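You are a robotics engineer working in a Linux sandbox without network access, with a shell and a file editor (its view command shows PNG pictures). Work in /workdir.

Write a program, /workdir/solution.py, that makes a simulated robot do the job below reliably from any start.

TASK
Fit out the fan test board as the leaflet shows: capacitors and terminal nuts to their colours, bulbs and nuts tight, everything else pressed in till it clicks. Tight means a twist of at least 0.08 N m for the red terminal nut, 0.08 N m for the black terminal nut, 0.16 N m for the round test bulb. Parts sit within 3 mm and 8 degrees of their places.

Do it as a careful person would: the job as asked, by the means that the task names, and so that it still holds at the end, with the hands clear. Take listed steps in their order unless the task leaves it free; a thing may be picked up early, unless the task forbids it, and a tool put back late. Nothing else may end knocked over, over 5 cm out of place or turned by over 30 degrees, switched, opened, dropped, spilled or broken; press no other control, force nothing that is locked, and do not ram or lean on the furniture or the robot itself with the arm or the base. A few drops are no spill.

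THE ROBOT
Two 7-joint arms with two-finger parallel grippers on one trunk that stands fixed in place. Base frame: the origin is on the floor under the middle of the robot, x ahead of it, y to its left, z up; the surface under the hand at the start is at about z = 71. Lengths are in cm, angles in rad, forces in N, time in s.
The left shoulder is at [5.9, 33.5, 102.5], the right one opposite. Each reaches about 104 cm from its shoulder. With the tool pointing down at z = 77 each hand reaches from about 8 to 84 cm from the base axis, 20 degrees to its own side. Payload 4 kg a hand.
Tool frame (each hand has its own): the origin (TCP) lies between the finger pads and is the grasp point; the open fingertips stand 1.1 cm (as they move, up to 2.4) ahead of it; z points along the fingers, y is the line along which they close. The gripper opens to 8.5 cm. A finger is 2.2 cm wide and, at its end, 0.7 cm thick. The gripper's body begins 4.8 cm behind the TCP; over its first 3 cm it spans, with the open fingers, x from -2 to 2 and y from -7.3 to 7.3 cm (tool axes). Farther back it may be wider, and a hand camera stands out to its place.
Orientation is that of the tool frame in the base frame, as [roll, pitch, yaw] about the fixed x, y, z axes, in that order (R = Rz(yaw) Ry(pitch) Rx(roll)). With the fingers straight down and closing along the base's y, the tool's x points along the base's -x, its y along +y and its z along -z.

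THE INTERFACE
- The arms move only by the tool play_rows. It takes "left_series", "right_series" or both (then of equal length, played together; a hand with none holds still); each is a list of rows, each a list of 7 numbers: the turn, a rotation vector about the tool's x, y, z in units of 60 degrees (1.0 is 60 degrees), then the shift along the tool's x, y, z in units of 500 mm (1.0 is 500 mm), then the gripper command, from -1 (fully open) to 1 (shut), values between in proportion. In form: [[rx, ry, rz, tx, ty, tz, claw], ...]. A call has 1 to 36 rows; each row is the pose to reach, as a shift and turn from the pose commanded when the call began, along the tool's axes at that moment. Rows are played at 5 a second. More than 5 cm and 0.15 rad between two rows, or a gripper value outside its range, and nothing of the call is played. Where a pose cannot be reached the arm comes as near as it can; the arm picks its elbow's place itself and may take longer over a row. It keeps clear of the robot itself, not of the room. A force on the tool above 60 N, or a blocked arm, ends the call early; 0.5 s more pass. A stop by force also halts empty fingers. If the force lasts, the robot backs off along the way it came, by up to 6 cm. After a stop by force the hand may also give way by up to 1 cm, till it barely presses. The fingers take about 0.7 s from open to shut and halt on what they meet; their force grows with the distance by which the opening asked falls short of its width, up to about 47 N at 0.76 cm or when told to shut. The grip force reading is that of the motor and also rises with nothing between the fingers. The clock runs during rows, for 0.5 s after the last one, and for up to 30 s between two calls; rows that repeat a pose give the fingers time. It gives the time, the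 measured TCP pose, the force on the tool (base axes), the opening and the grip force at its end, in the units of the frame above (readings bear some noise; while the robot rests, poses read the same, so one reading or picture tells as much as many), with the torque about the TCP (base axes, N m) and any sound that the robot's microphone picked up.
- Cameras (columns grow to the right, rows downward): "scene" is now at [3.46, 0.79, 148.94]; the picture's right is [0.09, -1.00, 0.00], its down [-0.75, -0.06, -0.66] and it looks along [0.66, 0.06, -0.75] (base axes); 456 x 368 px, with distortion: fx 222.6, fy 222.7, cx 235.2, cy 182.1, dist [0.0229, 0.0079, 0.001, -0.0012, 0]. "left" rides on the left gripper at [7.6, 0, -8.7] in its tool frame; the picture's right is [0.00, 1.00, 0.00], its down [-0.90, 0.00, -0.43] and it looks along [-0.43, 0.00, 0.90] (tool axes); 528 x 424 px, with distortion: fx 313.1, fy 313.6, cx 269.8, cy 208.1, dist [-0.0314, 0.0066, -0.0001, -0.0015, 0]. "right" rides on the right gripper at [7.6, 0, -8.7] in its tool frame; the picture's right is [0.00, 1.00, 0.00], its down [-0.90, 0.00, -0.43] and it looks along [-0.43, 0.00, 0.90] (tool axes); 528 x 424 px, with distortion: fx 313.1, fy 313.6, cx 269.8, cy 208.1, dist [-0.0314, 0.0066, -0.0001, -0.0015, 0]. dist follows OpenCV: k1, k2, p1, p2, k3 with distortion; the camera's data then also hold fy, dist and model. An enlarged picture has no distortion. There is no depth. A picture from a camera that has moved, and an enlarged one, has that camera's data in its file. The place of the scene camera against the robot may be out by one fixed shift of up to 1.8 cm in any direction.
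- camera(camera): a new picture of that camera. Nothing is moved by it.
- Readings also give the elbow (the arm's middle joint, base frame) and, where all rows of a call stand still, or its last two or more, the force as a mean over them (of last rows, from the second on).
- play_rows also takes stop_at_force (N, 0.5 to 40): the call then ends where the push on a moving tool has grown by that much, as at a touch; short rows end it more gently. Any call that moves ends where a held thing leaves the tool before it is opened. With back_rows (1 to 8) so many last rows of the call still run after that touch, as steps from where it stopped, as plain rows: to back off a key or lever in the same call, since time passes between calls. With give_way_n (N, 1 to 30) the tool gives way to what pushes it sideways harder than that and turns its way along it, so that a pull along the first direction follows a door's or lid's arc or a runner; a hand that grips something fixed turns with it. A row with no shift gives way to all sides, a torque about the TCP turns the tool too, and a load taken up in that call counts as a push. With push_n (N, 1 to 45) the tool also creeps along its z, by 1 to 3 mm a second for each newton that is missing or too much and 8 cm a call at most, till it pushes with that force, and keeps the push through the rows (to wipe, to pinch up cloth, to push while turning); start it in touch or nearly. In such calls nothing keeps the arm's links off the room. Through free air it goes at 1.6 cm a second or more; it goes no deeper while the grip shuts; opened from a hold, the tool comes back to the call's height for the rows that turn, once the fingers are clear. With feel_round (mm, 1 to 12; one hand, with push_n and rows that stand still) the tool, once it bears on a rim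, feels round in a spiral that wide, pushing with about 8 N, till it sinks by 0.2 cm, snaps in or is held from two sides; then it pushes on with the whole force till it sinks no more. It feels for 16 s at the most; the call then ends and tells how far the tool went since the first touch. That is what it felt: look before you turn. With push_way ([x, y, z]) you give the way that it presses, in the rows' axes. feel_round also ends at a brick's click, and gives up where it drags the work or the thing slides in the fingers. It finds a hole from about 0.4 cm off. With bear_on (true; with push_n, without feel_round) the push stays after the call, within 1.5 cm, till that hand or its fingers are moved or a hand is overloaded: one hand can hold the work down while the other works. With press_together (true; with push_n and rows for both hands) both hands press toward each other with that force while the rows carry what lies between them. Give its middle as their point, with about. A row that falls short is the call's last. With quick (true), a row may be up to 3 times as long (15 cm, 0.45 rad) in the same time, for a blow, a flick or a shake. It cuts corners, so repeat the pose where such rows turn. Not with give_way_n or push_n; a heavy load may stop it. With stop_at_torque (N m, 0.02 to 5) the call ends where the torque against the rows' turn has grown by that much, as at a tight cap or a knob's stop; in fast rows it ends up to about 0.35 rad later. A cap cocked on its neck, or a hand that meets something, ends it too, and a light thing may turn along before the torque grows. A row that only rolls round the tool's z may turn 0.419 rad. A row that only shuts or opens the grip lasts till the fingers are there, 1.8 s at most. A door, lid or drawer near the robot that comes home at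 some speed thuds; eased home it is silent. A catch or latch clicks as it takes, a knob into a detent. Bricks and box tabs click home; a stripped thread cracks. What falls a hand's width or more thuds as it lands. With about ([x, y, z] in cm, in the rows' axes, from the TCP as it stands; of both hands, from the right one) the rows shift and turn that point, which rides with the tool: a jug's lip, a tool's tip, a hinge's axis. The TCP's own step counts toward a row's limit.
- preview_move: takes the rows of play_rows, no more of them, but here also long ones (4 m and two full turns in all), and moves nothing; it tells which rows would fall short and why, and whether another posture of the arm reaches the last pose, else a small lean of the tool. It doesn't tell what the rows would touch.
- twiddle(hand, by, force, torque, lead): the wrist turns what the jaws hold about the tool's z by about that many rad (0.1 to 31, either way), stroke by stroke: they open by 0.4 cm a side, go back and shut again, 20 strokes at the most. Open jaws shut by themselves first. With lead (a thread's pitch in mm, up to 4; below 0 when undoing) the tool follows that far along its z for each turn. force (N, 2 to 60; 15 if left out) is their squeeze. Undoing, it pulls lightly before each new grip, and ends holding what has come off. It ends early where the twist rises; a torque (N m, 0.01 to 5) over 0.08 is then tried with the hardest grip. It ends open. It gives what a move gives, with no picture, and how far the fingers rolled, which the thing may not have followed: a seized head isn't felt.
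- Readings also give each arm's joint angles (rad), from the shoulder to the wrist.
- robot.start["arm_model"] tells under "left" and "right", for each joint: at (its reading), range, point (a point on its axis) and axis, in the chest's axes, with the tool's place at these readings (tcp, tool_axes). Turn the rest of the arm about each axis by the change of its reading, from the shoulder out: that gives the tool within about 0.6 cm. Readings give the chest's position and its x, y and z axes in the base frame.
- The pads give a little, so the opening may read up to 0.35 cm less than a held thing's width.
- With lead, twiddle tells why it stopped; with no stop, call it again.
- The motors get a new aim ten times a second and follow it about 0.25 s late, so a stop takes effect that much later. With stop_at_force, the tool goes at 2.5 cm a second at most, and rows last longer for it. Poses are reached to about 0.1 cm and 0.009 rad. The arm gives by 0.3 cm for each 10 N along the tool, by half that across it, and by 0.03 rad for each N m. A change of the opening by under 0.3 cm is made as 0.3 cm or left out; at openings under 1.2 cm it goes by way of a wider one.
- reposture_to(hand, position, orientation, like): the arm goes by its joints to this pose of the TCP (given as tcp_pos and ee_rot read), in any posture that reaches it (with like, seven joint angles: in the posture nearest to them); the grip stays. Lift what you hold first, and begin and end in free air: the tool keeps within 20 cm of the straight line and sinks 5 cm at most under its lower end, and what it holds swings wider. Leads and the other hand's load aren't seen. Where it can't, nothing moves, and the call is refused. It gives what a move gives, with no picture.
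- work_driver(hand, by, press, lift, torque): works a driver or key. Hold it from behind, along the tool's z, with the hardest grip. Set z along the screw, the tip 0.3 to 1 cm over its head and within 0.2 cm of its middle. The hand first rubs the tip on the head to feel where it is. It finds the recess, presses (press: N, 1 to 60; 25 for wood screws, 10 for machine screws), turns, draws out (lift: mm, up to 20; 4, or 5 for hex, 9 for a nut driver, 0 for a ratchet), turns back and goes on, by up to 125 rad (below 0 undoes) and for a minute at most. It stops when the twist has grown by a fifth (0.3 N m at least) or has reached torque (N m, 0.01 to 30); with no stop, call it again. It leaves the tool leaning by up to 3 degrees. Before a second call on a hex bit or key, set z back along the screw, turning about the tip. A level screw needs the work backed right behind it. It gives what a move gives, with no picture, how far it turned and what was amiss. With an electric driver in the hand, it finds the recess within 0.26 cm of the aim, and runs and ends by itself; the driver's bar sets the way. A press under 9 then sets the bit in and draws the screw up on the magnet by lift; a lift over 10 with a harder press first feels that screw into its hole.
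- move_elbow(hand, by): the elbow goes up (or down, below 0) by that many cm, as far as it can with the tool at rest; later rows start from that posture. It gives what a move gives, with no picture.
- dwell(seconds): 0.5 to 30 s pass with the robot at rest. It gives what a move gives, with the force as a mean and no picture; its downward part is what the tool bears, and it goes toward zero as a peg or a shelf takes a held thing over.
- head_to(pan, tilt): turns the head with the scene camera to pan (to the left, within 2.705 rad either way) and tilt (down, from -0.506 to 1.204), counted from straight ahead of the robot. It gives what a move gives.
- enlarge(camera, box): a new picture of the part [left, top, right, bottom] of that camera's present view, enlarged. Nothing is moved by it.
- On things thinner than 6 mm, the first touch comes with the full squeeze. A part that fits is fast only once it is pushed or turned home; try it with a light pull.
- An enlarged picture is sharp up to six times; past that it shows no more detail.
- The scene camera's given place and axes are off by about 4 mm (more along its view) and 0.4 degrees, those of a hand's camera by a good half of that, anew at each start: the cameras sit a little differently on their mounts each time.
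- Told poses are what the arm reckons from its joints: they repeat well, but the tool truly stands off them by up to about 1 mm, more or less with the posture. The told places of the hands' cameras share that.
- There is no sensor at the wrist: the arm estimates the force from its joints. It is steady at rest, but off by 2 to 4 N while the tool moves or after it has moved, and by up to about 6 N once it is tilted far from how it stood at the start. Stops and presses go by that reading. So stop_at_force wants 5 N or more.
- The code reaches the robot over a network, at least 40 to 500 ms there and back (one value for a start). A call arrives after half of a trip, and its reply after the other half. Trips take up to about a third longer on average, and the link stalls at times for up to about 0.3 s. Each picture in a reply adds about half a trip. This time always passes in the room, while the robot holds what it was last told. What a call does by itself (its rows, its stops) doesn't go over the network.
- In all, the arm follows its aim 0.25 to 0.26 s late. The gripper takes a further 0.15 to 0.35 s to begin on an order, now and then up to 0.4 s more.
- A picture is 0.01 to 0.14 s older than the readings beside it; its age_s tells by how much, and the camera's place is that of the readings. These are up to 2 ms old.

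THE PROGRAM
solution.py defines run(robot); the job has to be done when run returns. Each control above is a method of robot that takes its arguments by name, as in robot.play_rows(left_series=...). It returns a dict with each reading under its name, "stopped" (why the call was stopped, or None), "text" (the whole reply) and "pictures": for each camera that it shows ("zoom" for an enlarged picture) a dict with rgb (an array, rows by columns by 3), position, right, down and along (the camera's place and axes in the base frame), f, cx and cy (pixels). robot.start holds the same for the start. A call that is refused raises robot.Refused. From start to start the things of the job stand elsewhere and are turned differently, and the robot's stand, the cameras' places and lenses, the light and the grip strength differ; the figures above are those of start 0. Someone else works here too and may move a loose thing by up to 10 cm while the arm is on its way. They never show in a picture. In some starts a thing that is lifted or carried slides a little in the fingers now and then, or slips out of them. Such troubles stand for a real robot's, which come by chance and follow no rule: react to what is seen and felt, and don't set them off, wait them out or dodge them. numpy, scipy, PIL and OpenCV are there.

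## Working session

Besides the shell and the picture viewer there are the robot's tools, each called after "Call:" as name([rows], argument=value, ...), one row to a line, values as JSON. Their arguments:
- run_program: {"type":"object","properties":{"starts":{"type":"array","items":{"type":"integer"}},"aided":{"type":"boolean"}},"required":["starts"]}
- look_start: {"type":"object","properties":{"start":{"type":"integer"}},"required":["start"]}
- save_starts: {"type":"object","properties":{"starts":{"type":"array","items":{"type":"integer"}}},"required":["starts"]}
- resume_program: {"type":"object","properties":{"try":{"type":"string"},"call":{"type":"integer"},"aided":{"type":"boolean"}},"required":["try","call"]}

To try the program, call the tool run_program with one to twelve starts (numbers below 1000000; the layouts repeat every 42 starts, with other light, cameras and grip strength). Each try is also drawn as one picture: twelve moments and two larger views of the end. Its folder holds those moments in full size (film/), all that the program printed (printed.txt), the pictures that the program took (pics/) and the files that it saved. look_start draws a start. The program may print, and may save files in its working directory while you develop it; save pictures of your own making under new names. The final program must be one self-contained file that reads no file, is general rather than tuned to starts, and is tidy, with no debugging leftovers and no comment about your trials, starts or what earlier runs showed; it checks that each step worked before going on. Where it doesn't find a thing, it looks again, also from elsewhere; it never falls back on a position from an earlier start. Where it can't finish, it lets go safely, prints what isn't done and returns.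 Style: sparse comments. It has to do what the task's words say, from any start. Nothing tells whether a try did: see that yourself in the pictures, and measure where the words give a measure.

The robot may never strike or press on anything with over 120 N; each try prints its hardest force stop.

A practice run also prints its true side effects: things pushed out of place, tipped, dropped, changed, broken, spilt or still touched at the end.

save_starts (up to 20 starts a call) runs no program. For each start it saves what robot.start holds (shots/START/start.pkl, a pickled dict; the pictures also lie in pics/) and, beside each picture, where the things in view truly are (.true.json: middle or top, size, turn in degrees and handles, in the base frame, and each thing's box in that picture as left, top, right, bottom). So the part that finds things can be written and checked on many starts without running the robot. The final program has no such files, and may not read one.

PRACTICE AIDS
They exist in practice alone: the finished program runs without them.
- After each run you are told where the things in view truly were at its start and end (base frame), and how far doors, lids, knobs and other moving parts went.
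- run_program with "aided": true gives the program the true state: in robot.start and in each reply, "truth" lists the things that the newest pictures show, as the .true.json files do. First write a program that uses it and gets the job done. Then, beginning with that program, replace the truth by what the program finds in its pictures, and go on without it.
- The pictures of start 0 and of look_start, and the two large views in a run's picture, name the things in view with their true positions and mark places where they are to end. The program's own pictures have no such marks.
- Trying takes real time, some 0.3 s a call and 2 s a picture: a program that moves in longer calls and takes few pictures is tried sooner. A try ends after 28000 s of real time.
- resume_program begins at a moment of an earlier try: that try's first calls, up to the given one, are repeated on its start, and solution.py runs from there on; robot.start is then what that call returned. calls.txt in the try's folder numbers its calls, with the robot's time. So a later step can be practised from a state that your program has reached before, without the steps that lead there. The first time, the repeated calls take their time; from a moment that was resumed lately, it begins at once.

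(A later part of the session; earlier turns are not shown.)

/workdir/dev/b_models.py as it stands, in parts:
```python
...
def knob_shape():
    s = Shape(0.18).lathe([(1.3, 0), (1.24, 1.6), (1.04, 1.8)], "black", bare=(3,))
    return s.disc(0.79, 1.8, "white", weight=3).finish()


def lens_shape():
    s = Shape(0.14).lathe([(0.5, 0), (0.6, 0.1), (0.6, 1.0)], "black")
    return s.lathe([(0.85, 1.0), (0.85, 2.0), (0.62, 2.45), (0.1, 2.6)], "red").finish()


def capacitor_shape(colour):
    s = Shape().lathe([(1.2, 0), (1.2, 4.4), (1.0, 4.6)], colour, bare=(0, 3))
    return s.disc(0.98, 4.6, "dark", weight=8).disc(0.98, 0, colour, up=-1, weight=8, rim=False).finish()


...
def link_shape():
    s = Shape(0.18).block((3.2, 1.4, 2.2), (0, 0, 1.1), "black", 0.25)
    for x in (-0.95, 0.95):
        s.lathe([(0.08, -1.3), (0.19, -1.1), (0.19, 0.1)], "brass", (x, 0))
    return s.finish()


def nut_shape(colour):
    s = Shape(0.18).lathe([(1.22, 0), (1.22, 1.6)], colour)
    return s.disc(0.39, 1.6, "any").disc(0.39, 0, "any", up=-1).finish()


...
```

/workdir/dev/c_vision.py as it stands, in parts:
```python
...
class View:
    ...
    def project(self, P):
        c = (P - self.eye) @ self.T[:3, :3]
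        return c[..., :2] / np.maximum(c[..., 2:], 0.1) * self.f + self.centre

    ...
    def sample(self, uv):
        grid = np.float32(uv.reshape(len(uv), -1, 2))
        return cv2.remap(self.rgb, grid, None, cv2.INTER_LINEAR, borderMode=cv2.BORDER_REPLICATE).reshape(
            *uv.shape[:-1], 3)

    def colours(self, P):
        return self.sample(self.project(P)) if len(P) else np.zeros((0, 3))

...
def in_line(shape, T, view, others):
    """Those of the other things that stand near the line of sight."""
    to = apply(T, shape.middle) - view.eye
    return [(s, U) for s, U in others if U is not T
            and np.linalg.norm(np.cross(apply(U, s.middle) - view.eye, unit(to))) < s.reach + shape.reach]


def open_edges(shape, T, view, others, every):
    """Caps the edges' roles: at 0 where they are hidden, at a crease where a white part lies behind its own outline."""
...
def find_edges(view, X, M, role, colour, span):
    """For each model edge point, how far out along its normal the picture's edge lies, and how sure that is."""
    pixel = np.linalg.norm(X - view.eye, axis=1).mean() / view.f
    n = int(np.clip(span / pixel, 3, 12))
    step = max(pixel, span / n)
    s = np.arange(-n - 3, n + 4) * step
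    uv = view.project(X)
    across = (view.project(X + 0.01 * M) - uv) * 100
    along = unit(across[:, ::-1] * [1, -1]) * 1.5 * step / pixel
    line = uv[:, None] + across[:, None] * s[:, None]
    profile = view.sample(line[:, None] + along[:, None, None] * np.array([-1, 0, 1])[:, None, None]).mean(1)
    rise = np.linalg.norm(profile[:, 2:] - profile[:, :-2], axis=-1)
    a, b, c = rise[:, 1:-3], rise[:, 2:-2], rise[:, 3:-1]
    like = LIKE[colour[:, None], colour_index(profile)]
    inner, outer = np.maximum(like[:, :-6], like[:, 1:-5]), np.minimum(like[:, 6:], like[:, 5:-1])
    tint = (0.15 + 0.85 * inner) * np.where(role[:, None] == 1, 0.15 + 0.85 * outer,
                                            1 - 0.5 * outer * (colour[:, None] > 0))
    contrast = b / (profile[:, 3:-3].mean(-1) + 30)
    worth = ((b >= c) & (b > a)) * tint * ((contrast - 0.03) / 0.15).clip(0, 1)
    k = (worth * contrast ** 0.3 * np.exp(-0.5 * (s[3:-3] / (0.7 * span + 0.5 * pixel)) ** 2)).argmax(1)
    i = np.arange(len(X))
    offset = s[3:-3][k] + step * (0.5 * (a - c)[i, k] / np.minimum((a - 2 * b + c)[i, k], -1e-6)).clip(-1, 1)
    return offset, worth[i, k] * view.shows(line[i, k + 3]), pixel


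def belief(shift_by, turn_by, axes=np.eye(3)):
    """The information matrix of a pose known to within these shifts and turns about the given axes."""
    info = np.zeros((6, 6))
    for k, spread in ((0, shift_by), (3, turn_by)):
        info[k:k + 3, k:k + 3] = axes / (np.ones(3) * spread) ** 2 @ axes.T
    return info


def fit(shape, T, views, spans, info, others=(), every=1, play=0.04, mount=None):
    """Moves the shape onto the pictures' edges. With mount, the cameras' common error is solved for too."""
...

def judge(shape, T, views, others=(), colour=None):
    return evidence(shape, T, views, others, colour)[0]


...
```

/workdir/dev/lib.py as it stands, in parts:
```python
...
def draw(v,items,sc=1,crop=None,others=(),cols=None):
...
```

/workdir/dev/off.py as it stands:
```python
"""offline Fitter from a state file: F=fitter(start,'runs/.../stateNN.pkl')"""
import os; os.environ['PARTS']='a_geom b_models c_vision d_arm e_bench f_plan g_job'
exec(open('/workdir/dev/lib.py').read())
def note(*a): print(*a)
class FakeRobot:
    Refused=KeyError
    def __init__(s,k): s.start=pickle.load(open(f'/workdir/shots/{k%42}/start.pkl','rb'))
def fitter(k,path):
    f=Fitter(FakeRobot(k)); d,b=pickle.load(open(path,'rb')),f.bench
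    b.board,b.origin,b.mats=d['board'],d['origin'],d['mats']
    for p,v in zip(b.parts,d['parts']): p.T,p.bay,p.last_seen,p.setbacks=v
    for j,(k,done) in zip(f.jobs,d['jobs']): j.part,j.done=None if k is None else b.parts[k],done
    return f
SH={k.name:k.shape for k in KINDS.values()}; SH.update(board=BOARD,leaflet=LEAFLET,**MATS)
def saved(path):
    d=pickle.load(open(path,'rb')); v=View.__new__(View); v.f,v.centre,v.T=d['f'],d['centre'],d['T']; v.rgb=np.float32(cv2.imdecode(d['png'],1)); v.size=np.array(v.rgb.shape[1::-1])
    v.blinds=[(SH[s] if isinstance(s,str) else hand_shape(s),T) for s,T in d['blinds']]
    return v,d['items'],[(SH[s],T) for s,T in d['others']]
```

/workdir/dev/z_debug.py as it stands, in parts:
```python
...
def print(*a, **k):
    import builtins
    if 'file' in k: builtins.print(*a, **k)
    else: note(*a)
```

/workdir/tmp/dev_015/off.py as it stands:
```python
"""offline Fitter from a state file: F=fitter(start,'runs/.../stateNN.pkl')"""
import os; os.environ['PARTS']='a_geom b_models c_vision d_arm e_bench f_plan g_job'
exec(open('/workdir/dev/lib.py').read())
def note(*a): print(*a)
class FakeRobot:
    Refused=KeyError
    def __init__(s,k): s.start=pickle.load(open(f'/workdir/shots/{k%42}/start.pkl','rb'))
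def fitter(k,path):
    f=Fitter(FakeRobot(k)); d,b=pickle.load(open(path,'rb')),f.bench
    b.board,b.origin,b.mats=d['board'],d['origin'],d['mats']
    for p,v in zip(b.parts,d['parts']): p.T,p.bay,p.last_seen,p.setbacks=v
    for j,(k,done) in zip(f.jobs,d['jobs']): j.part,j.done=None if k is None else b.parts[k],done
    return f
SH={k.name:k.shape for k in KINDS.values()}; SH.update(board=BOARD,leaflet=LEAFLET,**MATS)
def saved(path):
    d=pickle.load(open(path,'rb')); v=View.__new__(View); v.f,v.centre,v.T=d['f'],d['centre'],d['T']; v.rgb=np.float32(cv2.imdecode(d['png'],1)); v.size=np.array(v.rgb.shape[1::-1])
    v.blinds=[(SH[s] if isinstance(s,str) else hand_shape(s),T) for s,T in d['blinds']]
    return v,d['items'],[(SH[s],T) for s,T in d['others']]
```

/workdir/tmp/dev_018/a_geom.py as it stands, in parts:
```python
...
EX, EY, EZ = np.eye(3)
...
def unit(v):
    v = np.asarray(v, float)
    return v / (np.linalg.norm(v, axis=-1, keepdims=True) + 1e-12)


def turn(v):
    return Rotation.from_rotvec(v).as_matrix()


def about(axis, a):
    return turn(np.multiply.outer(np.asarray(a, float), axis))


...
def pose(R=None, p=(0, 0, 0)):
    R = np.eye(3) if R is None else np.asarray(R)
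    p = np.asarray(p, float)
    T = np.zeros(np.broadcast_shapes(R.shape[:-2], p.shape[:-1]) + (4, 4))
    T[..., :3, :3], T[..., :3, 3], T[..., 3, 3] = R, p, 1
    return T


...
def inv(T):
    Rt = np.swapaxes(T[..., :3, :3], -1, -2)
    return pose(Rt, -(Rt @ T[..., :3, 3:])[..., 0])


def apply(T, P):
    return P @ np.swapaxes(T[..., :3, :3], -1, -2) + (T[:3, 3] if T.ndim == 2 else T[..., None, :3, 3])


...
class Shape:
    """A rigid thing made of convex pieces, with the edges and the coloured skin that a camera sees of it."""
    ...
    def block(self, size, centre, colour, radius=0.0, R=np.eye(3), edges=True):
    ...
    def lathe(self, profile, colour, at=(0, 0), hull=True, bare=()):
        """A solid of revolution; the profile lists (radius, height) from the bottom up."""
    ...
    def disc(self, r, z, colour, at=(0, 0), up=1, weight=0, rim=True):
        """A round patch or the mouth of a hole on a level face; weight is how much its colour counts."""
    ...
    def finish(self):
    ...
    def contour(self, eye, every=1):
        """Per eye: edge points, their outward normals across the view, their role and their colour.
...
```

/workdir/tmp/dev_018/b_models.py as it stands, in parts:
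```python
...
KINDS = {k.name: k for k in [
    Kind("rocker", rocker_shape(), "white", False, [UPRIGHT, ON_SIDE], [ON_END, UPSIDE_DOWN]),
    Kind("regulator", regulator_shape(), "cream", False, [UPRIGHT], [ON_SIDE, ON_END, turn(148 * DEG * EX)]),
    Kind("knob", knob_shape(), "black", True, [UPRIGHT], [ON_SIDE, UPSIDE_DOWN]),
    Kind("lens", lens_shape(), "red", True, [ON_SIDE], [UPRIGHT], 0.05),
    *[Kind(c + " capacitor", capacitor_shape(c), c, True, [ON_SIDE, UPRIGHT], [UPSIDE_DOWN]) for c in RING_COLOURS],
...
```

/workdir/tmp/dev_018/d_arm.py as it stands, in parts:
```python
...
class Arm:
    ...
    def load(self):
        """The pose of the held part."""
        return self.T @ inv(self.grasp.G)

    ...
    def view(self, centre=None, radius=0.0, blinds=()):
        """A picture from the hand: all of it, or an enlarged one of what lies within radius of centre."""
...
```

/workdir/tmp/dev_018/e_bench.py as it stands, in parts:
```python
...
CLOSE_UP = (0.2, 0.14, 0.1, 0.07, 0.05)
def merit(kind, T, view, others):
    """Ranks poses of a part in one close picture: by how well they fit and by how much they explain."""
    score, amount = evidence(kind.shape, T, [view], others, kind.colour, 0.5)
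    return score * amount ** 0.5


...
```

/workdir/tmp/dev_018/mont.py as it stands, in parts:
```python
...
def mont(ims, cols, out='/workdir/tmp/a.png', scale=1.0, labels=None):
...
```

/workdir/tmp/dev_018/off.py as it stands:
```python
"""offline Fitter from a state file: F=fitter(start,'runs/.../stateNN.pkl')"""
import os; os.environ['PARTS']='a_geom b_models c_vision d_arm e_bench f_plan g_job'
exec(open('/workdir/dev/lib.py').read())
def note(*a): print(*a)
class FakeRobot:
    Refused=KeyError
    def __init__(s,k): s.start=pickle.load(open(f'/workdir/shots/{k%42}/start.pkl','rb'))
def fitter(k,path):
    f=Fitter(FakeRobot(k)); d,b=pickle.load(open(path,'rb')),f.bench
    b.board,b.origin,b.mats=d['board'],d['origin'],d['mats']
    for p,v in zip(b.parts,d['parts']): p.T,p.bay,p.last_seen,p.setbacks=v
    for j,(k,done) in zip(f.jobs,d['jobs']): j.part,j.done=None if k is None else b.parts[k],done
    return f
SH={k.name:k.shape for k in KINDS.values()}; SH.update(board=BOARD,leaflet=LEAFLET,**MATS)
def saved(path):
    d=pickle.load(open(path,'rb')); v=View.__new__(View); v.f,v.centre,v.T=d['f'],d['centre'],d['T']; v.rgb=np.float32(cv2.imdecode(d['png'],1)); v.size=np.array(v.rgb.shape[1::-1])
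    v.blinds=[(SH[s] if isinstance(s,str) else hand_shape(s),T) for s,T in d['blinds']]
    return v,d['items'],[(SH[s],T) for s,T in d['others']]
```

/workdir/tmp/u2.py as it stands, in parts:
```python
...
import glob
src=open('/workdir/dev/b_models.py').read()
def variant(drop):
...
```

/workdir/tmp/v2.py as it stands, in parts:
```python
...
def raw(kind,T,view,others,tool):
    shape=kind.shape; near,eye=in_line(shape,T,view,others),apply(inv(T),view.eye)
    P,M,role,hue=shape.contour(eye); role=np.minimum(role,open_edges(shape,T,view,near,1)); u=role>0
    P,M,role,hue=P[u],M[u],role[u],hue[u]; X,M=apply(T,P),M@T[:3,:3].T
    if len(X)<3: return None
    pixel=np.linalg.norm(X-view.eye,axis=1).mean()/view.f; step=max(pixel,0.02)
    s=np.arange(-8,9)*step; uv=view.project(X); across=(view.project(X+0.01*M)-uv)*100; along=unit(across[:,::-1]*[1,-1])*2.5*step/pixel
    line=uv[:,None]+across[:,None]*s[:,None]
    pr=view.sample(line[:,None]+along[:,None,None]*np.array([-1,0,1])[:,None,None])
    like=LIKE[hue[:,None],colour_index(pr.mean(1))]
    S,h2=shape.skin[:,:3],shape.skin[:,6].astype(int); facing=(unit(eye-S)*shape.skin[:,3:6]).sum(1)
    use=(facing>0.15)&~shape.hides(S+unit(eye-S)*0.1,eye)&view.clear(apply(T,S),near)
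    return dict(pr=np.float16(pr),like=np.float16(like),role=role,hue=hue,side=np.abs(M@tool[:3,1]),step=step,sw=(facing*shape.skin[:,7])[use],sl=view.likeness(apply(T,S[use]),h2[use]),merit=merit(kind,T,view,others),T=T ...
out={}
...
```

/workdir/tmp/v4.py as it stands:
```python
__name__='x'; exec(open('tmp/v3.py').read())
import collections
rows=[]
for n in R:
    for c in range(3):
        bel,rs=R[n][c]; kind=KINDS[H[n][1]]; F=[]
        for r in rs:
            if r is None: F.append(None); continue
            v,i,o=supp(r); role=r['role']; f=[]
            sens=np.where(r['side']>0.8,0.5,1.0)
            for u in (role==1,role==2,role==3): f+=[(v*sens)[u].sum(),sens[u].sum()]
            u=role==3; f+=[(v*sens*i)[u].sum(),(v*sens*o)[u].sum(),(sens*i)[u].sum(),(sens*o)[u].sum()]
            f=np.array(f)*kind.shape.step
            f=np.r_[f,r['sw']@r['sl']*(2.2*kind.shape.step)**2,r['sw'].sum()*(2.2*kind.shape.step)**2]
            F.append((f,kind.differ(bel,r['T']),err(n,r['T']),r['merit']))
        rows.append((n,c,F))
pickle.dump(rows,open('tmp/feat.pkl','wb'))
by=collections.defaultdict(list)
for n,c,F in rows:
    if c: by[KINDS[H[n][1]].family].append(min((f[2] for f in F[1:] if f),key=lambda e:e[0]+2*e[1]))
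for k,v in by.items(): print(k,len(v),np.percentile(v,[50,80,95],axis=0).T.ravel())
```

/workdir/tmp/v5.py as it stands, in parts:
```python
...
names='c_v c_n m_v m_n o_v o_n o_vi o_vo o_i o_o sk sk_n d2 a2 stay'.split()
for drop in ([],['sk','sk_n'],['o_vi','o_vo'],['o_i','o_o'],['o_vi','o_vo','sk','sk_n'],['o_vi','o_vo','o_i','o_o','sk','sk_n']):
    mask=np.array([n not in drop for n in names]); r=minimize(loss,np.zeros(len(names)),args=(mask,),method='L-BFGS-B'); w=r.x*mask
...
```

```bash
cd /workdir; cat > tmp/v7.py <<'E'
exec(open('/workdir/dev/off.py').read())
H=pickle.load(open('data/hands.pkl','rb'))
import collections; by=collections.defaultdict(list)
for n,(path,name,Tt,tool,w) in enumerate(H):
    kind=KINDS[name]; shape=kind.shape; view,_,others=saved(path); axes=tool[:3,:3]
    T=fit(shape,Tt,[view],CLOSE_UP+(0.05,0.05),belief((0.5,0.1,0.5),(0.015,0.025,0.015),axes),others,play=0.005)
    c=apply(Tt,shape.middle); d=apply(T,shape.middle)-c
    tr=pickle.load(open(path,'rb'))['truth'] or []
    th=min(tr,key=lambda t:np.linalg.norm(np.array(t['centre'])-c)) if tr else None
    e=np.array(th['centre'])-c if th else np.ones(3)*9
    by[(kind.family,w)].append((d@unit(c-view.eye),e@unit(c-view.eye) if np.linalg.norm(e)<1 else np.nan))
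for k in sorted(by):
    v=np.array(by[k]); print(k,len(v),'depth fit',v[:,0].mean().round(2),v[:,0].std().round(2),'truth',np.nanmean(v[:,1]).round(2) if np.isfinite(v[:,1]).any() else None)
E
python3 tmp/v7.py; python3 - <<'E'
import json,glob
seen=set()
for f in glob.glob('/workdir/shots/*/pics/*.true.json'):
    d=json.load(open(f))
    for t in (d if isinstance(d,list) else d.get('things',[])):
        k=(t['name'].rstrip('0123456789 '),tuple(t.get('size',())))
        if k not in seen: seen.add(k)
for k in sorted(seen):
    if 'link' in k[0] or 'fuse' in k[0]: print(k)
E
```

```text
('bulb', 4.2) 2 depth fit 0.05 0.02 truth None
('bulb', 4.3) 11 depth fit -0.01 0.04 truth None
('bulb', 4.4) 3 depth fit 0.04 0.02 truth None
('bulb', 4.5) 7 depth fit -0.01 0.01 truth None
('capacitor', 2.3) 2 depth fit 0.08 0.01 truth -0.04
('capacitor', 2.4) 48 depth fit 0.0 0.06 truth -0.0
('capacitor', 4.6) 2 depth fit 0.07 0.01 truth 0.07
('capacitor', 4.8) 2 depth fit -0.04 0.01 truth -0.19
('fuse', 2.0) 17 depth fit 0.02 0.04 truth -0.04
('fuse', 2.1) 2 depth fit 0.08 0.01 truth 0.06
('fuse', 4.6) 10 depth fit 0.03 0.07 truth -0.09
('knob', 2.6) 4 depth fit -0.07 0.03 truth 0.06
('lens', 1.1) 1 depth fit 0.03 0.0 truth -0.05
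('lens', 1.2) 3 depth fit 0.01 0.01 truth -0.1
('lens', 1.7) 9 depth fit 0.02 0.04 truth 0.07
('lens', 2.6) 2 depth fit 0.03 0.0 truth -0.09
('link', 1.4) 18 depth fit -0.04 0.05 truth -0.08
('link', 3.2) 11 depth fit -0.03 0.09 truth -0.03
('link', 3.3) 3 depth fit 0.02 0.11 truth 0.13
('nut', 2.5) 11 depth fit -0.07 0.04 truth None
('regulator', 4.4) 3 depth fit 0.01 0.01 truth -0.1
('rocker', 2.2) 10 depth fit 0.02 0.02 truth -0.11
('rocker', 4.0) 6 depth fit 0.05 0.05 truth -0.07
('black shorting link', (1.4, 3.2, 3.5))
('porcelain fuse carrier', (2.0, 4.6, 3.5))
```

```bash
cd /workdir; cat > tmp/v8.py <<'E'
exec(open('/workdir/dev/off.py').read())
H=pickle.load(open('data/hands.pkl','rb'))
ims=[]
for n in map(int,sys.argv[1:]):
    v,_,others=saved(H[n][0]); sh=KINDS[H[n][1]].shape; v.rgb=255*(v.rgb/255)**0.6
    ims.append(draw(v,[(sh,H[n][2])],1.0))
mont(ims,3,labels=sys.argv[1:])
E
python3 tmp/v8.py 99 100 101 102 103 104
```

```text
(no output)
```

View /workdir/tmp/a.png

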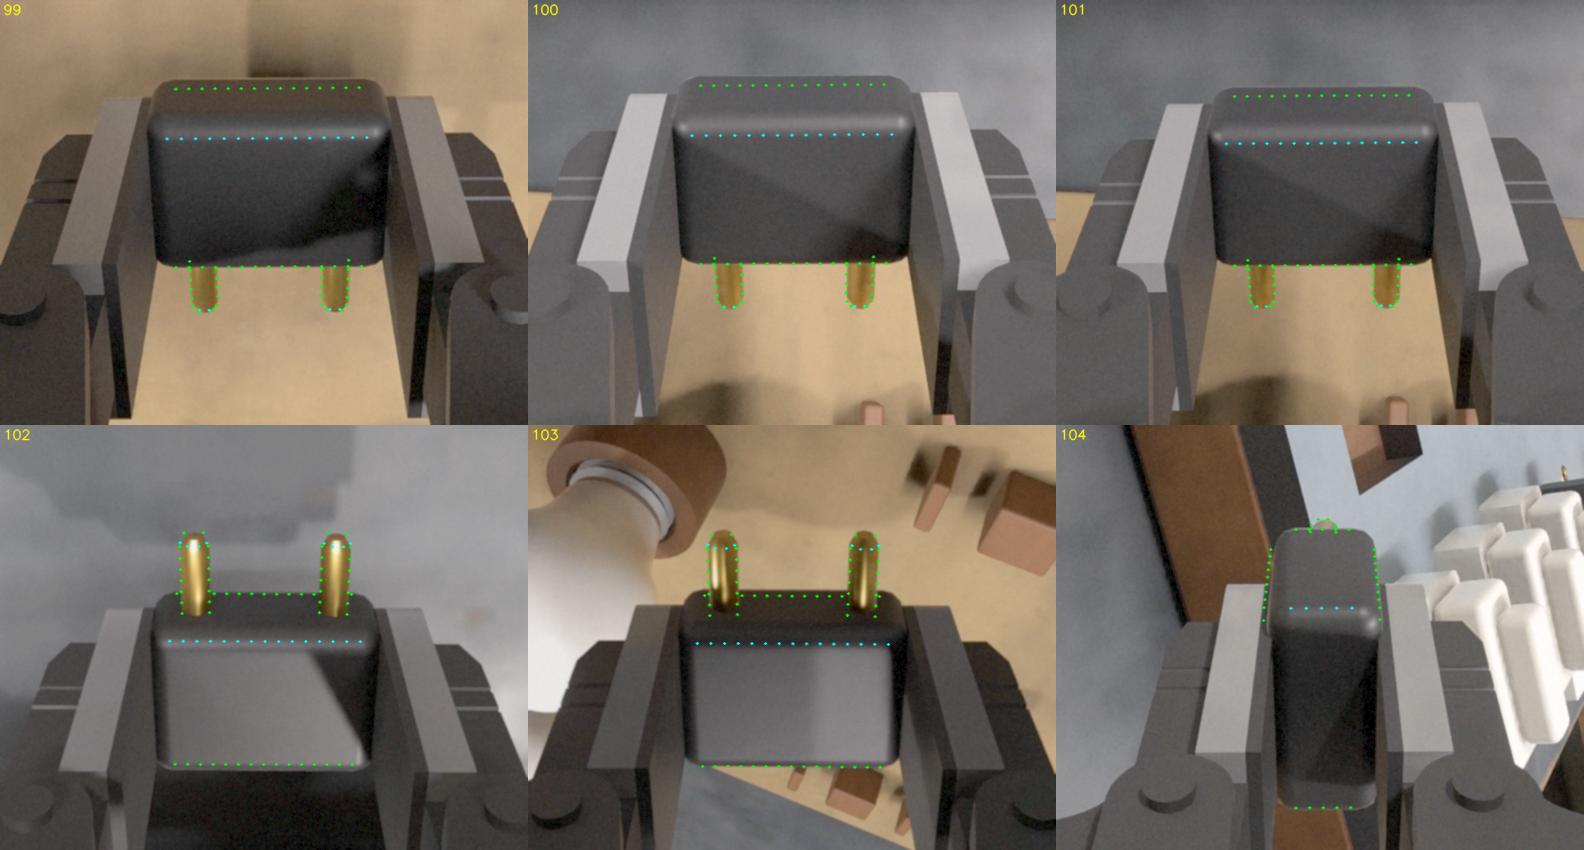

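```bash
cd /workdir; cat > tmp/v9.py <<'E'
import os; os.environ['OMP_NUM_THREADS']='1'; os.environ['OPENBLAS_NUM_THREADS']='1'
exec(open('/workdir/dev/off.py').read())
cv2.setNumThreads(1)
import glob
H=pickle.load(open('data/hands.pkl','rb'))
def link(p):
    s = Shape(0.12).block((p['L'], p['W'], 2.2-p['b']), (0, 0, (2.2+p['b'])/2), "black", p['r'])
    for x in (-p['x'], p['x']): s.lathe([(0.08, -1.3), (p['pr'], -1.1), (p['pr'], 0.1)], "brass", (x, 0))
    return s.finish()
def fuse(p):
    s = Shape(0.15).block((p['L'], p['W'], p['h']-p['b']), (0, 0, (p['h']+p['b'])/2), "white", p['r']).block((p['l'], p['w'], 1.6), (0, 0, 1.6), "white", p['r2'])
    for x in (-p['x'], p['x']): s.block((p['bw'], 0.12, 1.3), (x, 0, -0.45), "brass")
    return s.finish()
def rocker(p):
    s = Shape(0.15).block((p['L'], p['W'], p['h']), (0, 0, p['h']/2), "white", p['r'])
    for k in (-1, 1): s.block((1.9, p['w'], 0.6), (p['x'] * k, 0, p['z']), "white", R=turn(-p['a'] * k * EY))
    return s.finish()
def cap(p,c):
    s = Shape(0.15).lathe([(p['r'], 0), (p['r'], p['h1']), (p['r2'], 4.6)], c, bare=(0, 3))
    return s.disc(p['d'], 4.6, "dark", weight=8).disc(0.98, 0, c, up=-1, weight=8, rim=False).finish()
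def nut(p,c):
    s = Shape(0.15).lathe([(p['r'], 0), (p['r'], p['h'])], c)
    return s.disc(p['d'], p['h'], "any").disc(p['d'], 0, "any", up=-1).finish()
def lens(p):
    s = Shape(0.1).lathe([(0.5, 0), (p['s'], 0.1), (p['s'], p['h0'])], "black")
    return s.lathe([(p['r'], p['h0']), (p['r'], p['h1']), (p['r2'], p['h2']), (0.1, 2.6)], "red").finish()
def knob(p):
    s = Shape(0.12).lathe([(p['r'], 0), (p['r1'], p['h1']), (p['r2'], 1.8)], "black", bare=(3,))
    return s.disc(p['d'], 1.8, "white", weight=3).finish()
M=dict(link=(link,dict(L=3.2,W=1.4,b=0,r=.25,x=.95,pr=.19),'b r x pr'),fuse=(fuse,dict(L=4.6,W=2,h=1.4,b=0,r=.3,l=3.4,w=1.2,r2=.3,x=1.4,bw=.8),'h b r l w r2 x bw'),
 rocker=(rocker,dict(L=4,W=2.2,h=2.6,r=.06,w=1.6,x=.6,z=2.68,a=.13),'h r w x z a'),capacitor=(cap,dict(r=1.2,h1=4.4,r2=1.0,d=.98),'h1 r2 d'),nut=(nut,dict(r=1.22,h=1.6,d=.39),'r h d'),
 lens=(lens,dict(s=.6,h0=1.0,r=.85,h1=2.0,r2=.62,h2=2.45),'s h0 r h1 r2 h2'),knob=(knob,dict(r=1.3,r1=1.24,h1=1.6,r2=1.04,d=.79),'r r1 h1 r2 d'))
for fam in sys.argv[1:]:
    f,p,keys=M[fam]; V=[(saved(h[0]),h[1],h[2],h[3][:3,:3]) for h in H if KINDS[h[1]].family==fam][:32]
    def obj(p):
        tot=n=0; S={}
        for (view,_,others),name,Tt,axes in V:
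            if name not in S: S[name]=f(p,name.split()[0]) if ' ' in name else f(p)
            sh=S[name]; T=fit(sh,Tt,[view],(0.2,0.12,0.07,0.05),belief((0.05,0.06,0.05),(0.015,0.02,0.015),axes),others,play=0.005)
            P,Mn,role,hue=sh.contour(apply(inv(T),view.eye)); role=np.minimum(role,open_edges(sh,T,view,in_line(sh,T,view,others),1)); u=role>0
            o,w,_=find_edges(view,apply(T,P[u]),Mn[u]@T[:3,:3].T,role[u],hue[u],0.15); k=np.where(role[u]==1,0.3,1)
            tot+=k@(w**.5*np.exp(-(o/0.05)**2)); n+=k.sum()
        return tot/n
    best=obj(p); print(fam,'start',round(best,3),flush=True)
    for st in (0.08,0.04,0.02):
        for k in keys.split():
            for d in (st,-st):
                imp=False
                while True:
                    q=dict(p); q[k]=round(p[k]+d,3)
                    if k in('r','r2') and q[k]<0.01: break
                    v=obj(q)
                    if v>best+0.002: best,p,imp=v,q,True
                    else: break
                if imp: break
    print(fam,round(best,3),p,flush=True)
E
time (python3 tmp/v9.py link rocker nut lens & python3 tmp/v9.py fuse capacitor knob; wait)
```

```text
link start 0.586
fuse start 0.595
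link 0.621 {'L': 3.2, 'W': 1.4, 'b': -0.08, 'r': 0.25, 'x': 0.95, 'pr': 0.19}
rocker start 0.711
rocker 0.714 {'L': 4, 'W': 2.2, 'h': 2.6, 'r': 0.06, 'w': 1.6, 'x': 0.58, 'z': 2.68, 'a': 0.13}
nut start 0.661
fuse 0.595 {'L': 4.6, 'W': 2, 'h': 1.4, 'b': 0, 'r': 0.3, 'l': 3.4, 'w': 1.2, 'r2': 0.3, 'x': 1.4, 'bw': 0.8}
nut 0.737 {'r': 1.24, 'h': 1.58, 'd': 0.41}
capacitor start 0.598
lens start 0.624
lens 0.68 {'s': 0.6, 'h0': 0.96, 'r': 0.85, 'h1': 1.9, 'r2': 0.62, 'h2': 2.45}
capacitor 0.613 {'r': 1.2, 'h1': 4.44, 'r2': 1.08, 'd': 0.98}
knob start 0.633
knob 0.724 {'r': 1.3, 'r1': 1.22, 'h1': 1.7, 'r2': 0.96, 'd': 0.79}
real	0m27.280s
user	0m51.665s
sys	0m0.337s
```

```bash
cd /workdir; python3 - <<'E'
import re
p='dev/b_models.py'; s=open(p).read()
s=s.replace('Shape(0.18).block((3.2, 1.4, 2.2), (0, 0, 1.1), "black", 0.25)','Shape(0.18).block((3.2, 1.4, 2.3), (0, 0, 1.05), "black", 0.25)')
s=s.replace('lathe([(1.22, 0), (1.22, 1.6)], colour)','lathe([(1.24, 0), (1.24, 1.6)], colour)').replace('s.disc(0.39, 1.6, "any").disc(0.39, 0, "any", up=-1)','s.disc(0.41, 1.6, "any").disc(0.41, 0, "any", up=-1)')
s=s.replace('(0.6, 0.1), (0.6, 1.0)], "black")','(0.6, 0.1), (0.6, 0.97)], "black")').replace('[(0.85, 1.0), (0.85, 2.0), (0.62, 2.45)','[(0.85, 0.97), (0.85, 1.9), (0.62, 2.45)')
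s=s.replace('[(1.2, 0), (1.2, 4.4), (1.0, 4.6)]','[(1.2, 0), (1.2, 4.44), (1.07, 4.6)]').replace('[(1.3, 0), (1.24, 1.6), (1.04, 1.8)]','[(1.3, 0), (1.22, 1.68), (0.98, 1.8)]')
open(p,'w').write(s)
p='tmp/v2.py'; s=open(p).read()
s=s.replace("merit=merit(kind,T,view,others),","fe=np.array(find_edges(view,X,M,role,hue,0.12)[:2]),pixel=pixel,merit=0,")
open(p,'w').write(s)
p='tmp/v4.py'; s=open(p).read()
s=s.replace("role=r['role']; f=[]","role=r['role']; f=[]\n            if len(sys.argv)>1: v=r['fe'][1]**0.5*np.exp(-(r['fe'][0]/(float(sys.argv[1])+0.6*r['pixel']))**2)")
open(p,'w').write(s)
p='tmp/v5.py'; s=open(p).read()
s=s.replace("for drop in ([],['sk','sk_n'],['o_vi','o_vo'],['o_i','o_o'],['o_vi','o_vo','sk','sk_n'],","for drop in ([],['o_vi','o_vo','sk','sk_n'],")
open(p,'w').write(s)
E
(python3 tmp/v1.py 0 & python3 tmp/v1.py 1; wait); (python3 tmp/v2.py 0 & python3 tmp/v2.py 1; wait); python3 tmp/v4.py; python3 tmp/v5.py; for t in 0.04 0.07; do python3 tmp/v4.py $t >/dev/null; python3 tmp/v5.py; done
```

```text
rocker 32 [0.03 0.05 0.14 0.01 0.02 0.05]
regulator 6 [0.01 0.02 0.02 0.   0.   0.  ]
knob 8 [0.01 0.07 0.11 0.01 0.01 0.02]
link 64 [0.08 0.15 0.23 0.04 0.07 0.11]
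capacitor 108 [0.05 0.11 0.2  0.01 0.02 0.06]
fuse 58 [0.03 0.06 0.17 0.02 0.06 0.09]
lens 30 [0.05 0.12 0.18 0.   0.02 0.06]
nut 22 [0.03 0.09 0.12 0.02 0.03 0.04]
159.3 {'c_v': 1.01, 'c_n': -0.03, 'm_v': 3.84, 'm_n': -1.62, 'o_v': 2.6, 'o_n': -1.37, 'o_vi': -0.11, 'o_vo': 0.87, 'o_i': 0.34, 'o_o': -0.95, 'sk': 0.85, 'sk_n': -0.56, 'd2': 1.48, 'a2': -0.64, 'stay': 4.71}
0 0.982 0.006 | 1 0.866 0.03 | 2 0.762 0.122 | 
162.8 {'c_v': 1.02, 'c_n': -0.12, 'm_v': 3.9, 'm_n': -1.66, 'o_v': 2.82, 'o_n': -1.63, 'o_vi': 0.0, 'o_vo': 0.0, 'o_i': 0.41, 'o_o': -0.21, 'sk': 0.0, 'sk_n': 0.0, 'd2': 1.45, 'a2': -0.64, 'stay': 4.66}
0 0.97 0.006 | 1 0.854 0.037 | 2 0.768 0.116 | 
163.8 {'c_v': 1.02, 'c_n': -0.06, 'm_v': 3.76, 'm_n': -1.62, 'o_v': 2.93, 'o_n': -1.42, 'o_vi': 0.0, 'o_vo': 0.0, 'o_i': 0.0, 'o_o': 0.0, 'sk': 0.0, 'sk_n': 0.0, 'd2': 1.48, 'a2': -0.64, 'stay': 4.67}
0 0.97 0.006 | 1 0.854 0.043 | 2 0.762 0.122 | 
191.9 {'c_v': 0.66, 'c_n': 0.49, 'm_v': 4.02, 'm_n': -1.53, 'o_v': 4.17, 'o_n': -1.0, 'o_vi': -1.87, 'o_vo': 1.12, 'o_i': -0.14, 'o_o': -0.49, 'sk': 1.09, 'sk_n': -0.69, 'd2': 1.45, 'a2': -0.76, 'stay': 4.27}
0 0.982 0.0 | 1 0.829 0.043 | 2 0.726 0.152 | 
201.9 {'c_v': 0.75, 'c_n': 0.48, 'm_v': 4.32, 'm_n': -1.62, 'o_v': 3.06, 'o_n': -0.75, 'o_vi': 0.0, 'o_vo': 0.0, 'o_i': -0.72, 'o_o': -0.14, 'sk': 0.0, 'sk_n': 0.0, 'd2': 1.47, 'a2': -0.74, 'stay': 4.23}
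0 0.982 0.0 | 1 0.823 0.043 | 2 0.701 0.177 | 
206.7 {'c_v': 0.8, 'c_n': 0.67, 'm_v': 4.39, 'm_n': -1.73, 'o_v': 2.8, 'o_n': -1.22, 'o_vi': 0.0, 'o_vo': 0.0, 'o_i': 0.0, 'o_o': 0.0, 'sk': 0.0, 'sk_n': 0.0, 'd2': 1.46, 'a2': -0.78, 'stay': 4.22}
0 0.976 0.0 | 1 0.823 0.043 | 2 0.695 0.171 | 
189.3 {'c_v': 1.0, 'c_n': 0.51, 'm_v': 3.46, 'm_n': -1.7, 'o_v': 4.55, 'o_n': -1.25, 'o_vi': -1.28, 'o_vo': 1.11, 'o_i': -1.01, 'o_o': -0.27, 'sk': 1.0, 'sk_n': -0.54, 'd2': 1.32, 'a2': -0.76, 'stay': 4.19}
0 0.976 0.0 | 1 0.805 0.03 | 2 0.72 0.146 | 
196.2 {'c_v': 1.15, 'c_n': 0.42, 'm_v': 3.61, 'm_n': -1.72, 'o_v': 3.96, 'o_n': -1.14, 'o_vi': 0.0, 'o_vo': 0.0, 'o_i': -1.44, 'o_o': 0.17, 'sk': 0.0, 'sk_n': 0.0, 'd2': 1.28, 'a2': -0.72, 'stay': 4.2}
0 0.982 0.0 | 1 0.817 0.03 | 2 0.707 0.171 | 
212.0 {'c_v': 1.3, 'c_n': 0.91, 'm_v': 3.49, 'm_n': -1.94, 'o_v': 3.28, 'o_n': -1.74, 'o_vi': 0.0, 'o_vo': 0.0, 'o_i': 0.0, 'o_o': 0.0, 'sk': 0.0, 'sk_n': 0.0, 'd2': 1.15, 'a2': -0.79, 'stay': 4.19}
0 0.988 0.0 | 1 0.799 0.055 | 2 0.683 0.183 | 
```

```bash
cd /workdir; python3 - <<'E'
p='dev/c_vision.py'; s=open(p).read()
s=s.replace('''def judge(shape, T, views''','''def support(shape, T, view, others):
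    """Whatever the colours: the length of the shape's edges that a close picture shows, less what it lacks."""
    P, M, role, _ = shape.contour(apply(inv(T), view.eye))
    role = np.minimum(role, open_edges(shape, T, view, in_line(shape, T, view, others), 1))
    if np.count_nonzero(role) < 3:
        return -99.0
    X, M, role = apply(T, P[role > 0]), M[role > 0] @ T[:3, :3].T, role[role > 0]
    pixel = np.linalg.norm(X - view.eye, axis=1).mean() / view.f
    s = np.arange(-6, 7) * max(pixel, 0.02)
    lines = view.profiles(X, M, s, 2.5 * s[7] / pixel)[0]
    profile = lines.mean(1)
    rise = np.linalg.norm(profile[:, 2:] - profile[:, :-2], axis=-1)
    peak, astray = rise[:, 1:-1], 1.2 * np.linalg.norm(lines[:, 2, 2:-2] - lines[:, 0, 2:-2], axis=-1)
    found = ((peak >= rise[:, 2:]) & (peak > rise[:, :-2])) * peak ** 2 / (peak ** 2 + astray ** 2 + 1e-9)
    found *= ((peak / (profile[:, 2:-2].mean(-1) + 30) - 0.012) / 0.06).clip(0, 1) * np.exp(-(s[2:-2] / 0.05) ** 2)
    gain, loss = np.array([(0, 0), (1, 0.05), (3.8, 1.6), (2.9, 1.4)])[role].T
    return shape.step * np.where(np.abs(M @ view.T[:3, 0]) > 0.8, 0.5, 1) @ (gain * found.max(1) - loss)


def judge(shape, T, views''')
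s=s.replace('''    uv = view.project(X)
    across = (view.project(X + 0.01 * M) - uv) * 100
    along = unit(across[:, ::-1] * [1, -1]) * 1.5 * step / pixel
    line = uv[:, None] + across[:, None] * s[:, None]
    profile = view.sample(line[:, None] + along[:, None, None] * np.array([-1, 0, 1])[:, None, None]).mean(1)
''','''    lines, line = view.profiles(X, M, s, 1.5 * step / pixel)
    profile = lines.mean(1)
''')
s=s.replace('''    def colours(self, P):''','''    def profiles(self, X, M, steps, apart):
        """The colours on three lines side by side through each point X along M, and the middle line's pixels."""
        uv = self.project(X)
        across = (self.project(X + 0.01 * M) - uv) * 100
        aside = (unit(across[:, ::-1] * [1, -1]) * apart)[:, None, None] * np.array([-1, 0, 1])[:, None, None]
        line = uv[:, None] + across[:, None] * steps[:, None]
        return self.sample(line[:, None] + aside), line

    def colours(self, P):''')
open(p,'w').write(s)
E
ls runs/01[5-8]*/dbg/*_pick.pkl | wc -l; ls runs/01[5-7]*/dbg/*.pkl | wc -l
cat > tmp/w1.py <<'E'
exec(open('/workdir/dev/off.py').read())
import glob
H=pickle.load(open('data/hands.pkl','rb'))
items=[(h[0],h[1],h[2]) for h in H]
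for p in sorted(glob.glob('runs/018*/dbg/*_pick.pkl')+glob.glob('runs/018*/dbg/*_taker.pkl')):
    d=pickle.load(open(p,'rb')); items.append((p,*d['items'][0]))
res=[]
for p,name,T in items:
    kind=KINDS[name]
    if kind.family not in('rocker','capacitor'): continue
    view,_,others=saved(p); sh=kind.shape
    def sc(T,spans): 
        T=fit(sh,T,[view],spans,belief(0.2,0.02),others,play=0.005); return support(sh,T,view,others),T
    L=(4.6,) if kind.round else (2.6,3.1)
    a=support(sh,T,view,others); b=max(sc(T@pose(about(EY,np.pi),l*EZ),CLOSE_UP)[0] for l in L)
    facing=[unit(view.eye-apply(T,z*EZ))@T[:3,2]*o for z,o in((0,-1),(L[0],1))]
    res.append((kind.family,a-b,a,np.round(facing,2),p[9:],name))
for r in sorted(res,key=lambda r:r[:2]):
    if r[1]<7: print(r[0][:3],round(r[1],1),round(r[2],1),*r[3:])
print(len(res))
E
python3 tmp/w1.py
```

```text
83
248
cap -9.0 1.4 [-0.98  0.97] start3/dbg/0470.6_058_taker.pkl green capacitor
cap -7.5 1.6 [-0.41  0.06] start14/dbg/0131.8_016_hand.pkl white capacitor
cap -7.0 -2.0 [-1.    0.99] start3/dbg/0145.2_018_taker.pkl white capacitor
cap -6.5 3.0 [-0.39  0.04] start5/dbg/0248.2_029_hand.pkl white capacitor
cap -6.3 2.3 [-0.4   0.05] start5/dbg/0242.1_028_hand.pkl white capacitor
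cap -5.4 1.6 [-0.4   0.06] start14/dbg/0135.7_017_hand.pkl white capacitor
cap -5.1 3.2 [-0.4   0.06] start3/dbg/0459.1_057_hand.pkl green capacitor
cap -4.6 6.5 [-0.24 -0.02] start3/dbg/0447.0_055_pick.pkl green capacitor
cap -3.0 4.5 [-0.41  0.06] start3/dbg/0454.9_056_hand.pkl green capacitor
cap -3.0 6.9 [ 0.29 -0.56] start3/dbg/0560.0_068_hand.pkl green capacitor
cap -2.9 -8.6 [-1.  1.] start3/dbg/0501.6_061_taker.pkl green capacitor
cap -2.7 13.2 [-0.13 -0.14] start5/dbg/0205.2_024_pick.pkl yellow capacitor
cap -2.6 8.9 [-0.17 -0.18] start3/dbg/0135.7_017_hand.pkl white capacitor
cap -2.3 6.6 [ 0.11 -0.35] start14/dbg/0516.9_090_pick.pkl green capacitor
cap -2.3 8.2 [ 0.12 -0.36] start14/dbg/0204.3_025_pick.pkl yellow capacitor
cap -2.2 10.3 [-0.18 -0.18] start5/dbg/0221.6_026_hand.pkl yellow capacitor
cap -2.0 5.8 [-0.17 -0.18] start3/dbg/0130.5_016_hand.pkl white capacitor
cap -1.9 4.8 [ 0.25 -0.53] start14/dbg/0524.8_091_hand.pkl green capacitor
cap -1.5 8.8 [-0.1  -0.16] start3/dbg/0121.7_015_pick.pkl white capacitor
cap -1.3 7.6 [-0.19 -0.15] start3/dbg/0312.9_040_hand.pkl blue capacitor
cap -1.3 11.4 [-0.18 -0.18] start5/dbg/0214.6_025_hand.pkl yellow capacitor
cap -1.1 7.4 [ 0.28 -0.55] start14/dbg/0212.3_026_hand.pkl yellow capacitor
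cap -0.8 8.5 [-0.19 -0.16] start3/dbg/0307.4_039_hand.pkl blue capacitor
cap -0.5 5.8 [ 0.25 -0.53] start14/dbg/0529.0_092_hand.pkl green capacitor
cap -0.3 5.5 [ 0.25 -0.48] start3/dbg/0386.6_047_pick.pkl green capacitor
cap -0.0 9.3 [-0.65  0.38] start14/dbg/0457.6_082_hand.pkl blue capacitor
cap 0.1 12.2 [-0.21 -0.05] start5/dbg/0233.1_027_pick.pkl white capacitor
cap 0.2 11.5 [-0.25 -0.01] start14/dbg/0123.4_015_pick.pkl white capacitor
cap 0.3 9.8 [ 0.03 -0.28] start3/dbg/0299.9_038_pick.pkl blue capacitor
cap 0.6 7.5 [ 0.28 -0.55] start14/dbg/0218.7_027_hand.pkl yellow capacitor
cap 0.8 5.1 [ 0.29 -0.56] start3/dbg/0565.6_069_hand.pkl green capacitor
cap 1.3 4.7 [ 0.37 -0.64] start3/dbg/0396.0_048_hand.pkl green capacitor
cap 1.4 5.9 [ 0.38 -0.65] start3/dbg/0402.2_049_hand.pkl green capacitor
cap 1.7 13.6 [-0.49  0.26] start14/dbg/0448.6_081_pick.pkl blue capacitor
cap 2.7 7.7 [ 0.12 -0.36] start3/dbg/0552.0_067_pick.pkl green capacitor
cap 3.6 19.0 [-1.    0.99] start3/dbg/0349.2_045_hand.pkl blue capacitor
cap 3.9 -7.2 [ 0.14 -0.37] start3/dbg/0419.3_050_pick.pkl green capacitor
cap 4.0 16.6 [-0.64  0.37] start14/dbg/0462.1_083_hand.pkl blue capacitor
cap 6.5 12.0 [-0.99  0.99] start3/dbg/0190.1_024_hand.pkl white capacitor
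roc -6.6 13.5 [ 0.74 -0.8 ] start0/dbg/0343.8_050_pick.pkl rocker
roc -5.8 -22.1 [-0.92  0.9 ] start0/dbg/0117.8_015_pick.pkl rocker
roc -4.1 8.1 [-0.99  0.98] start0/dbg/0369.4_053_taker.pkl rocker
roc 1.3 11.6 [-0.91  0.89] start0/dbg/0228.7_032_taker.pkl rocker
roc 2.1 10.0 [-0.91  0.89] start0/dbg/0303.3_044_taker.pkl rocker
roc 4.0 12.8 [-0.91  0.89] start0/dbg/0163.8_023_taker.pkl rocker
roc 4.0 12.9 [-0.85  0.79] start0/dbg/0241.8_033_hand.pkl rocker
roc 4.2 11.6 [-0.85  0.79] start0/dbg/0177.5_024_hand.pkl rocker
roc 4.3 14.1 [-0.85  0.79] start0/dbg/0316.2_045_hand.pkl rocker
roc 4.8 14.4 [-0.85  0.79] start0/dbg/0319.6_046_hand.pkl rocker
roc 5.1 15.9 [-0.85  0.79] start0/dbg/0321.8_048_hand.pkl rocker
roc 5.7 17.7 [-0.85  0.79] start0/dbg/0246.6_036_hand.pkl rocker
roc 5.8 16.3 [-0.85  0.79] start0/dbg/0244.4_034_hand.pkl rocker
roc 6.2 18.2 [-0.86  0.8 ] start0/dbg/0182.1_025_hand.pkl rocker
roc 6.8 15.4 [-0.85  0.79] start0/dbg/0255.8_038_hand.pkl rocker
roc 6.8 18.7 [-0.86  0.8 ] start0/dbg/0184.3_027_hand.pkl rocker
103
```

```bash
cd /workdir; cat > tmp/ov.py <<'E'
exec(open('/workdir/dev/off.py').read())
cols=int(sys.argv[1]); sc=float(sys.argv[2]); ims=[]
for p in sys.argv[3:]:
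    v,items,others=saved(p); v.rgb=255*(v.rgb.clip(0,255)/255)**0.7
    ims.append(draw(v,[(SH[n],T) for n,T in items[:1]],sc))
mont(ims,cols,labels=[p.split('/')[-3][4:]+' '+p.split('/')[-1][:6] for p in sys.argv[3:]])
E
R=runs/018_; python3 tmp/ov.py 4 0.75 ${R}start14/dbg/0131.8_016_hand.pkl ${R}start3/dbg/0145.2_018_taker.pkl ${R}start5/dbg/0248.2_029_hand.pkl ${R}start3/dbg/0560.0_068_hand.pkl ${R}start14/dbg/0457.6_082_hand.pkl ${R}start3/dbg/0349.2_045_hand.pkl ${R}start0/dbg/0343.8_050_pick.pkl ${R}start0/dbg/0228.7_032_taker.pkl ${R}start0/dbg/0241.8_033_hand.pkl ${R}start3/dbg/0396.0_048_hand.pkl ${R}start3/dbg/0501.6_061_taker.pkl ${R}start14/dbg/0448.6_081_pick.pkl
```

```text
(no output)
```

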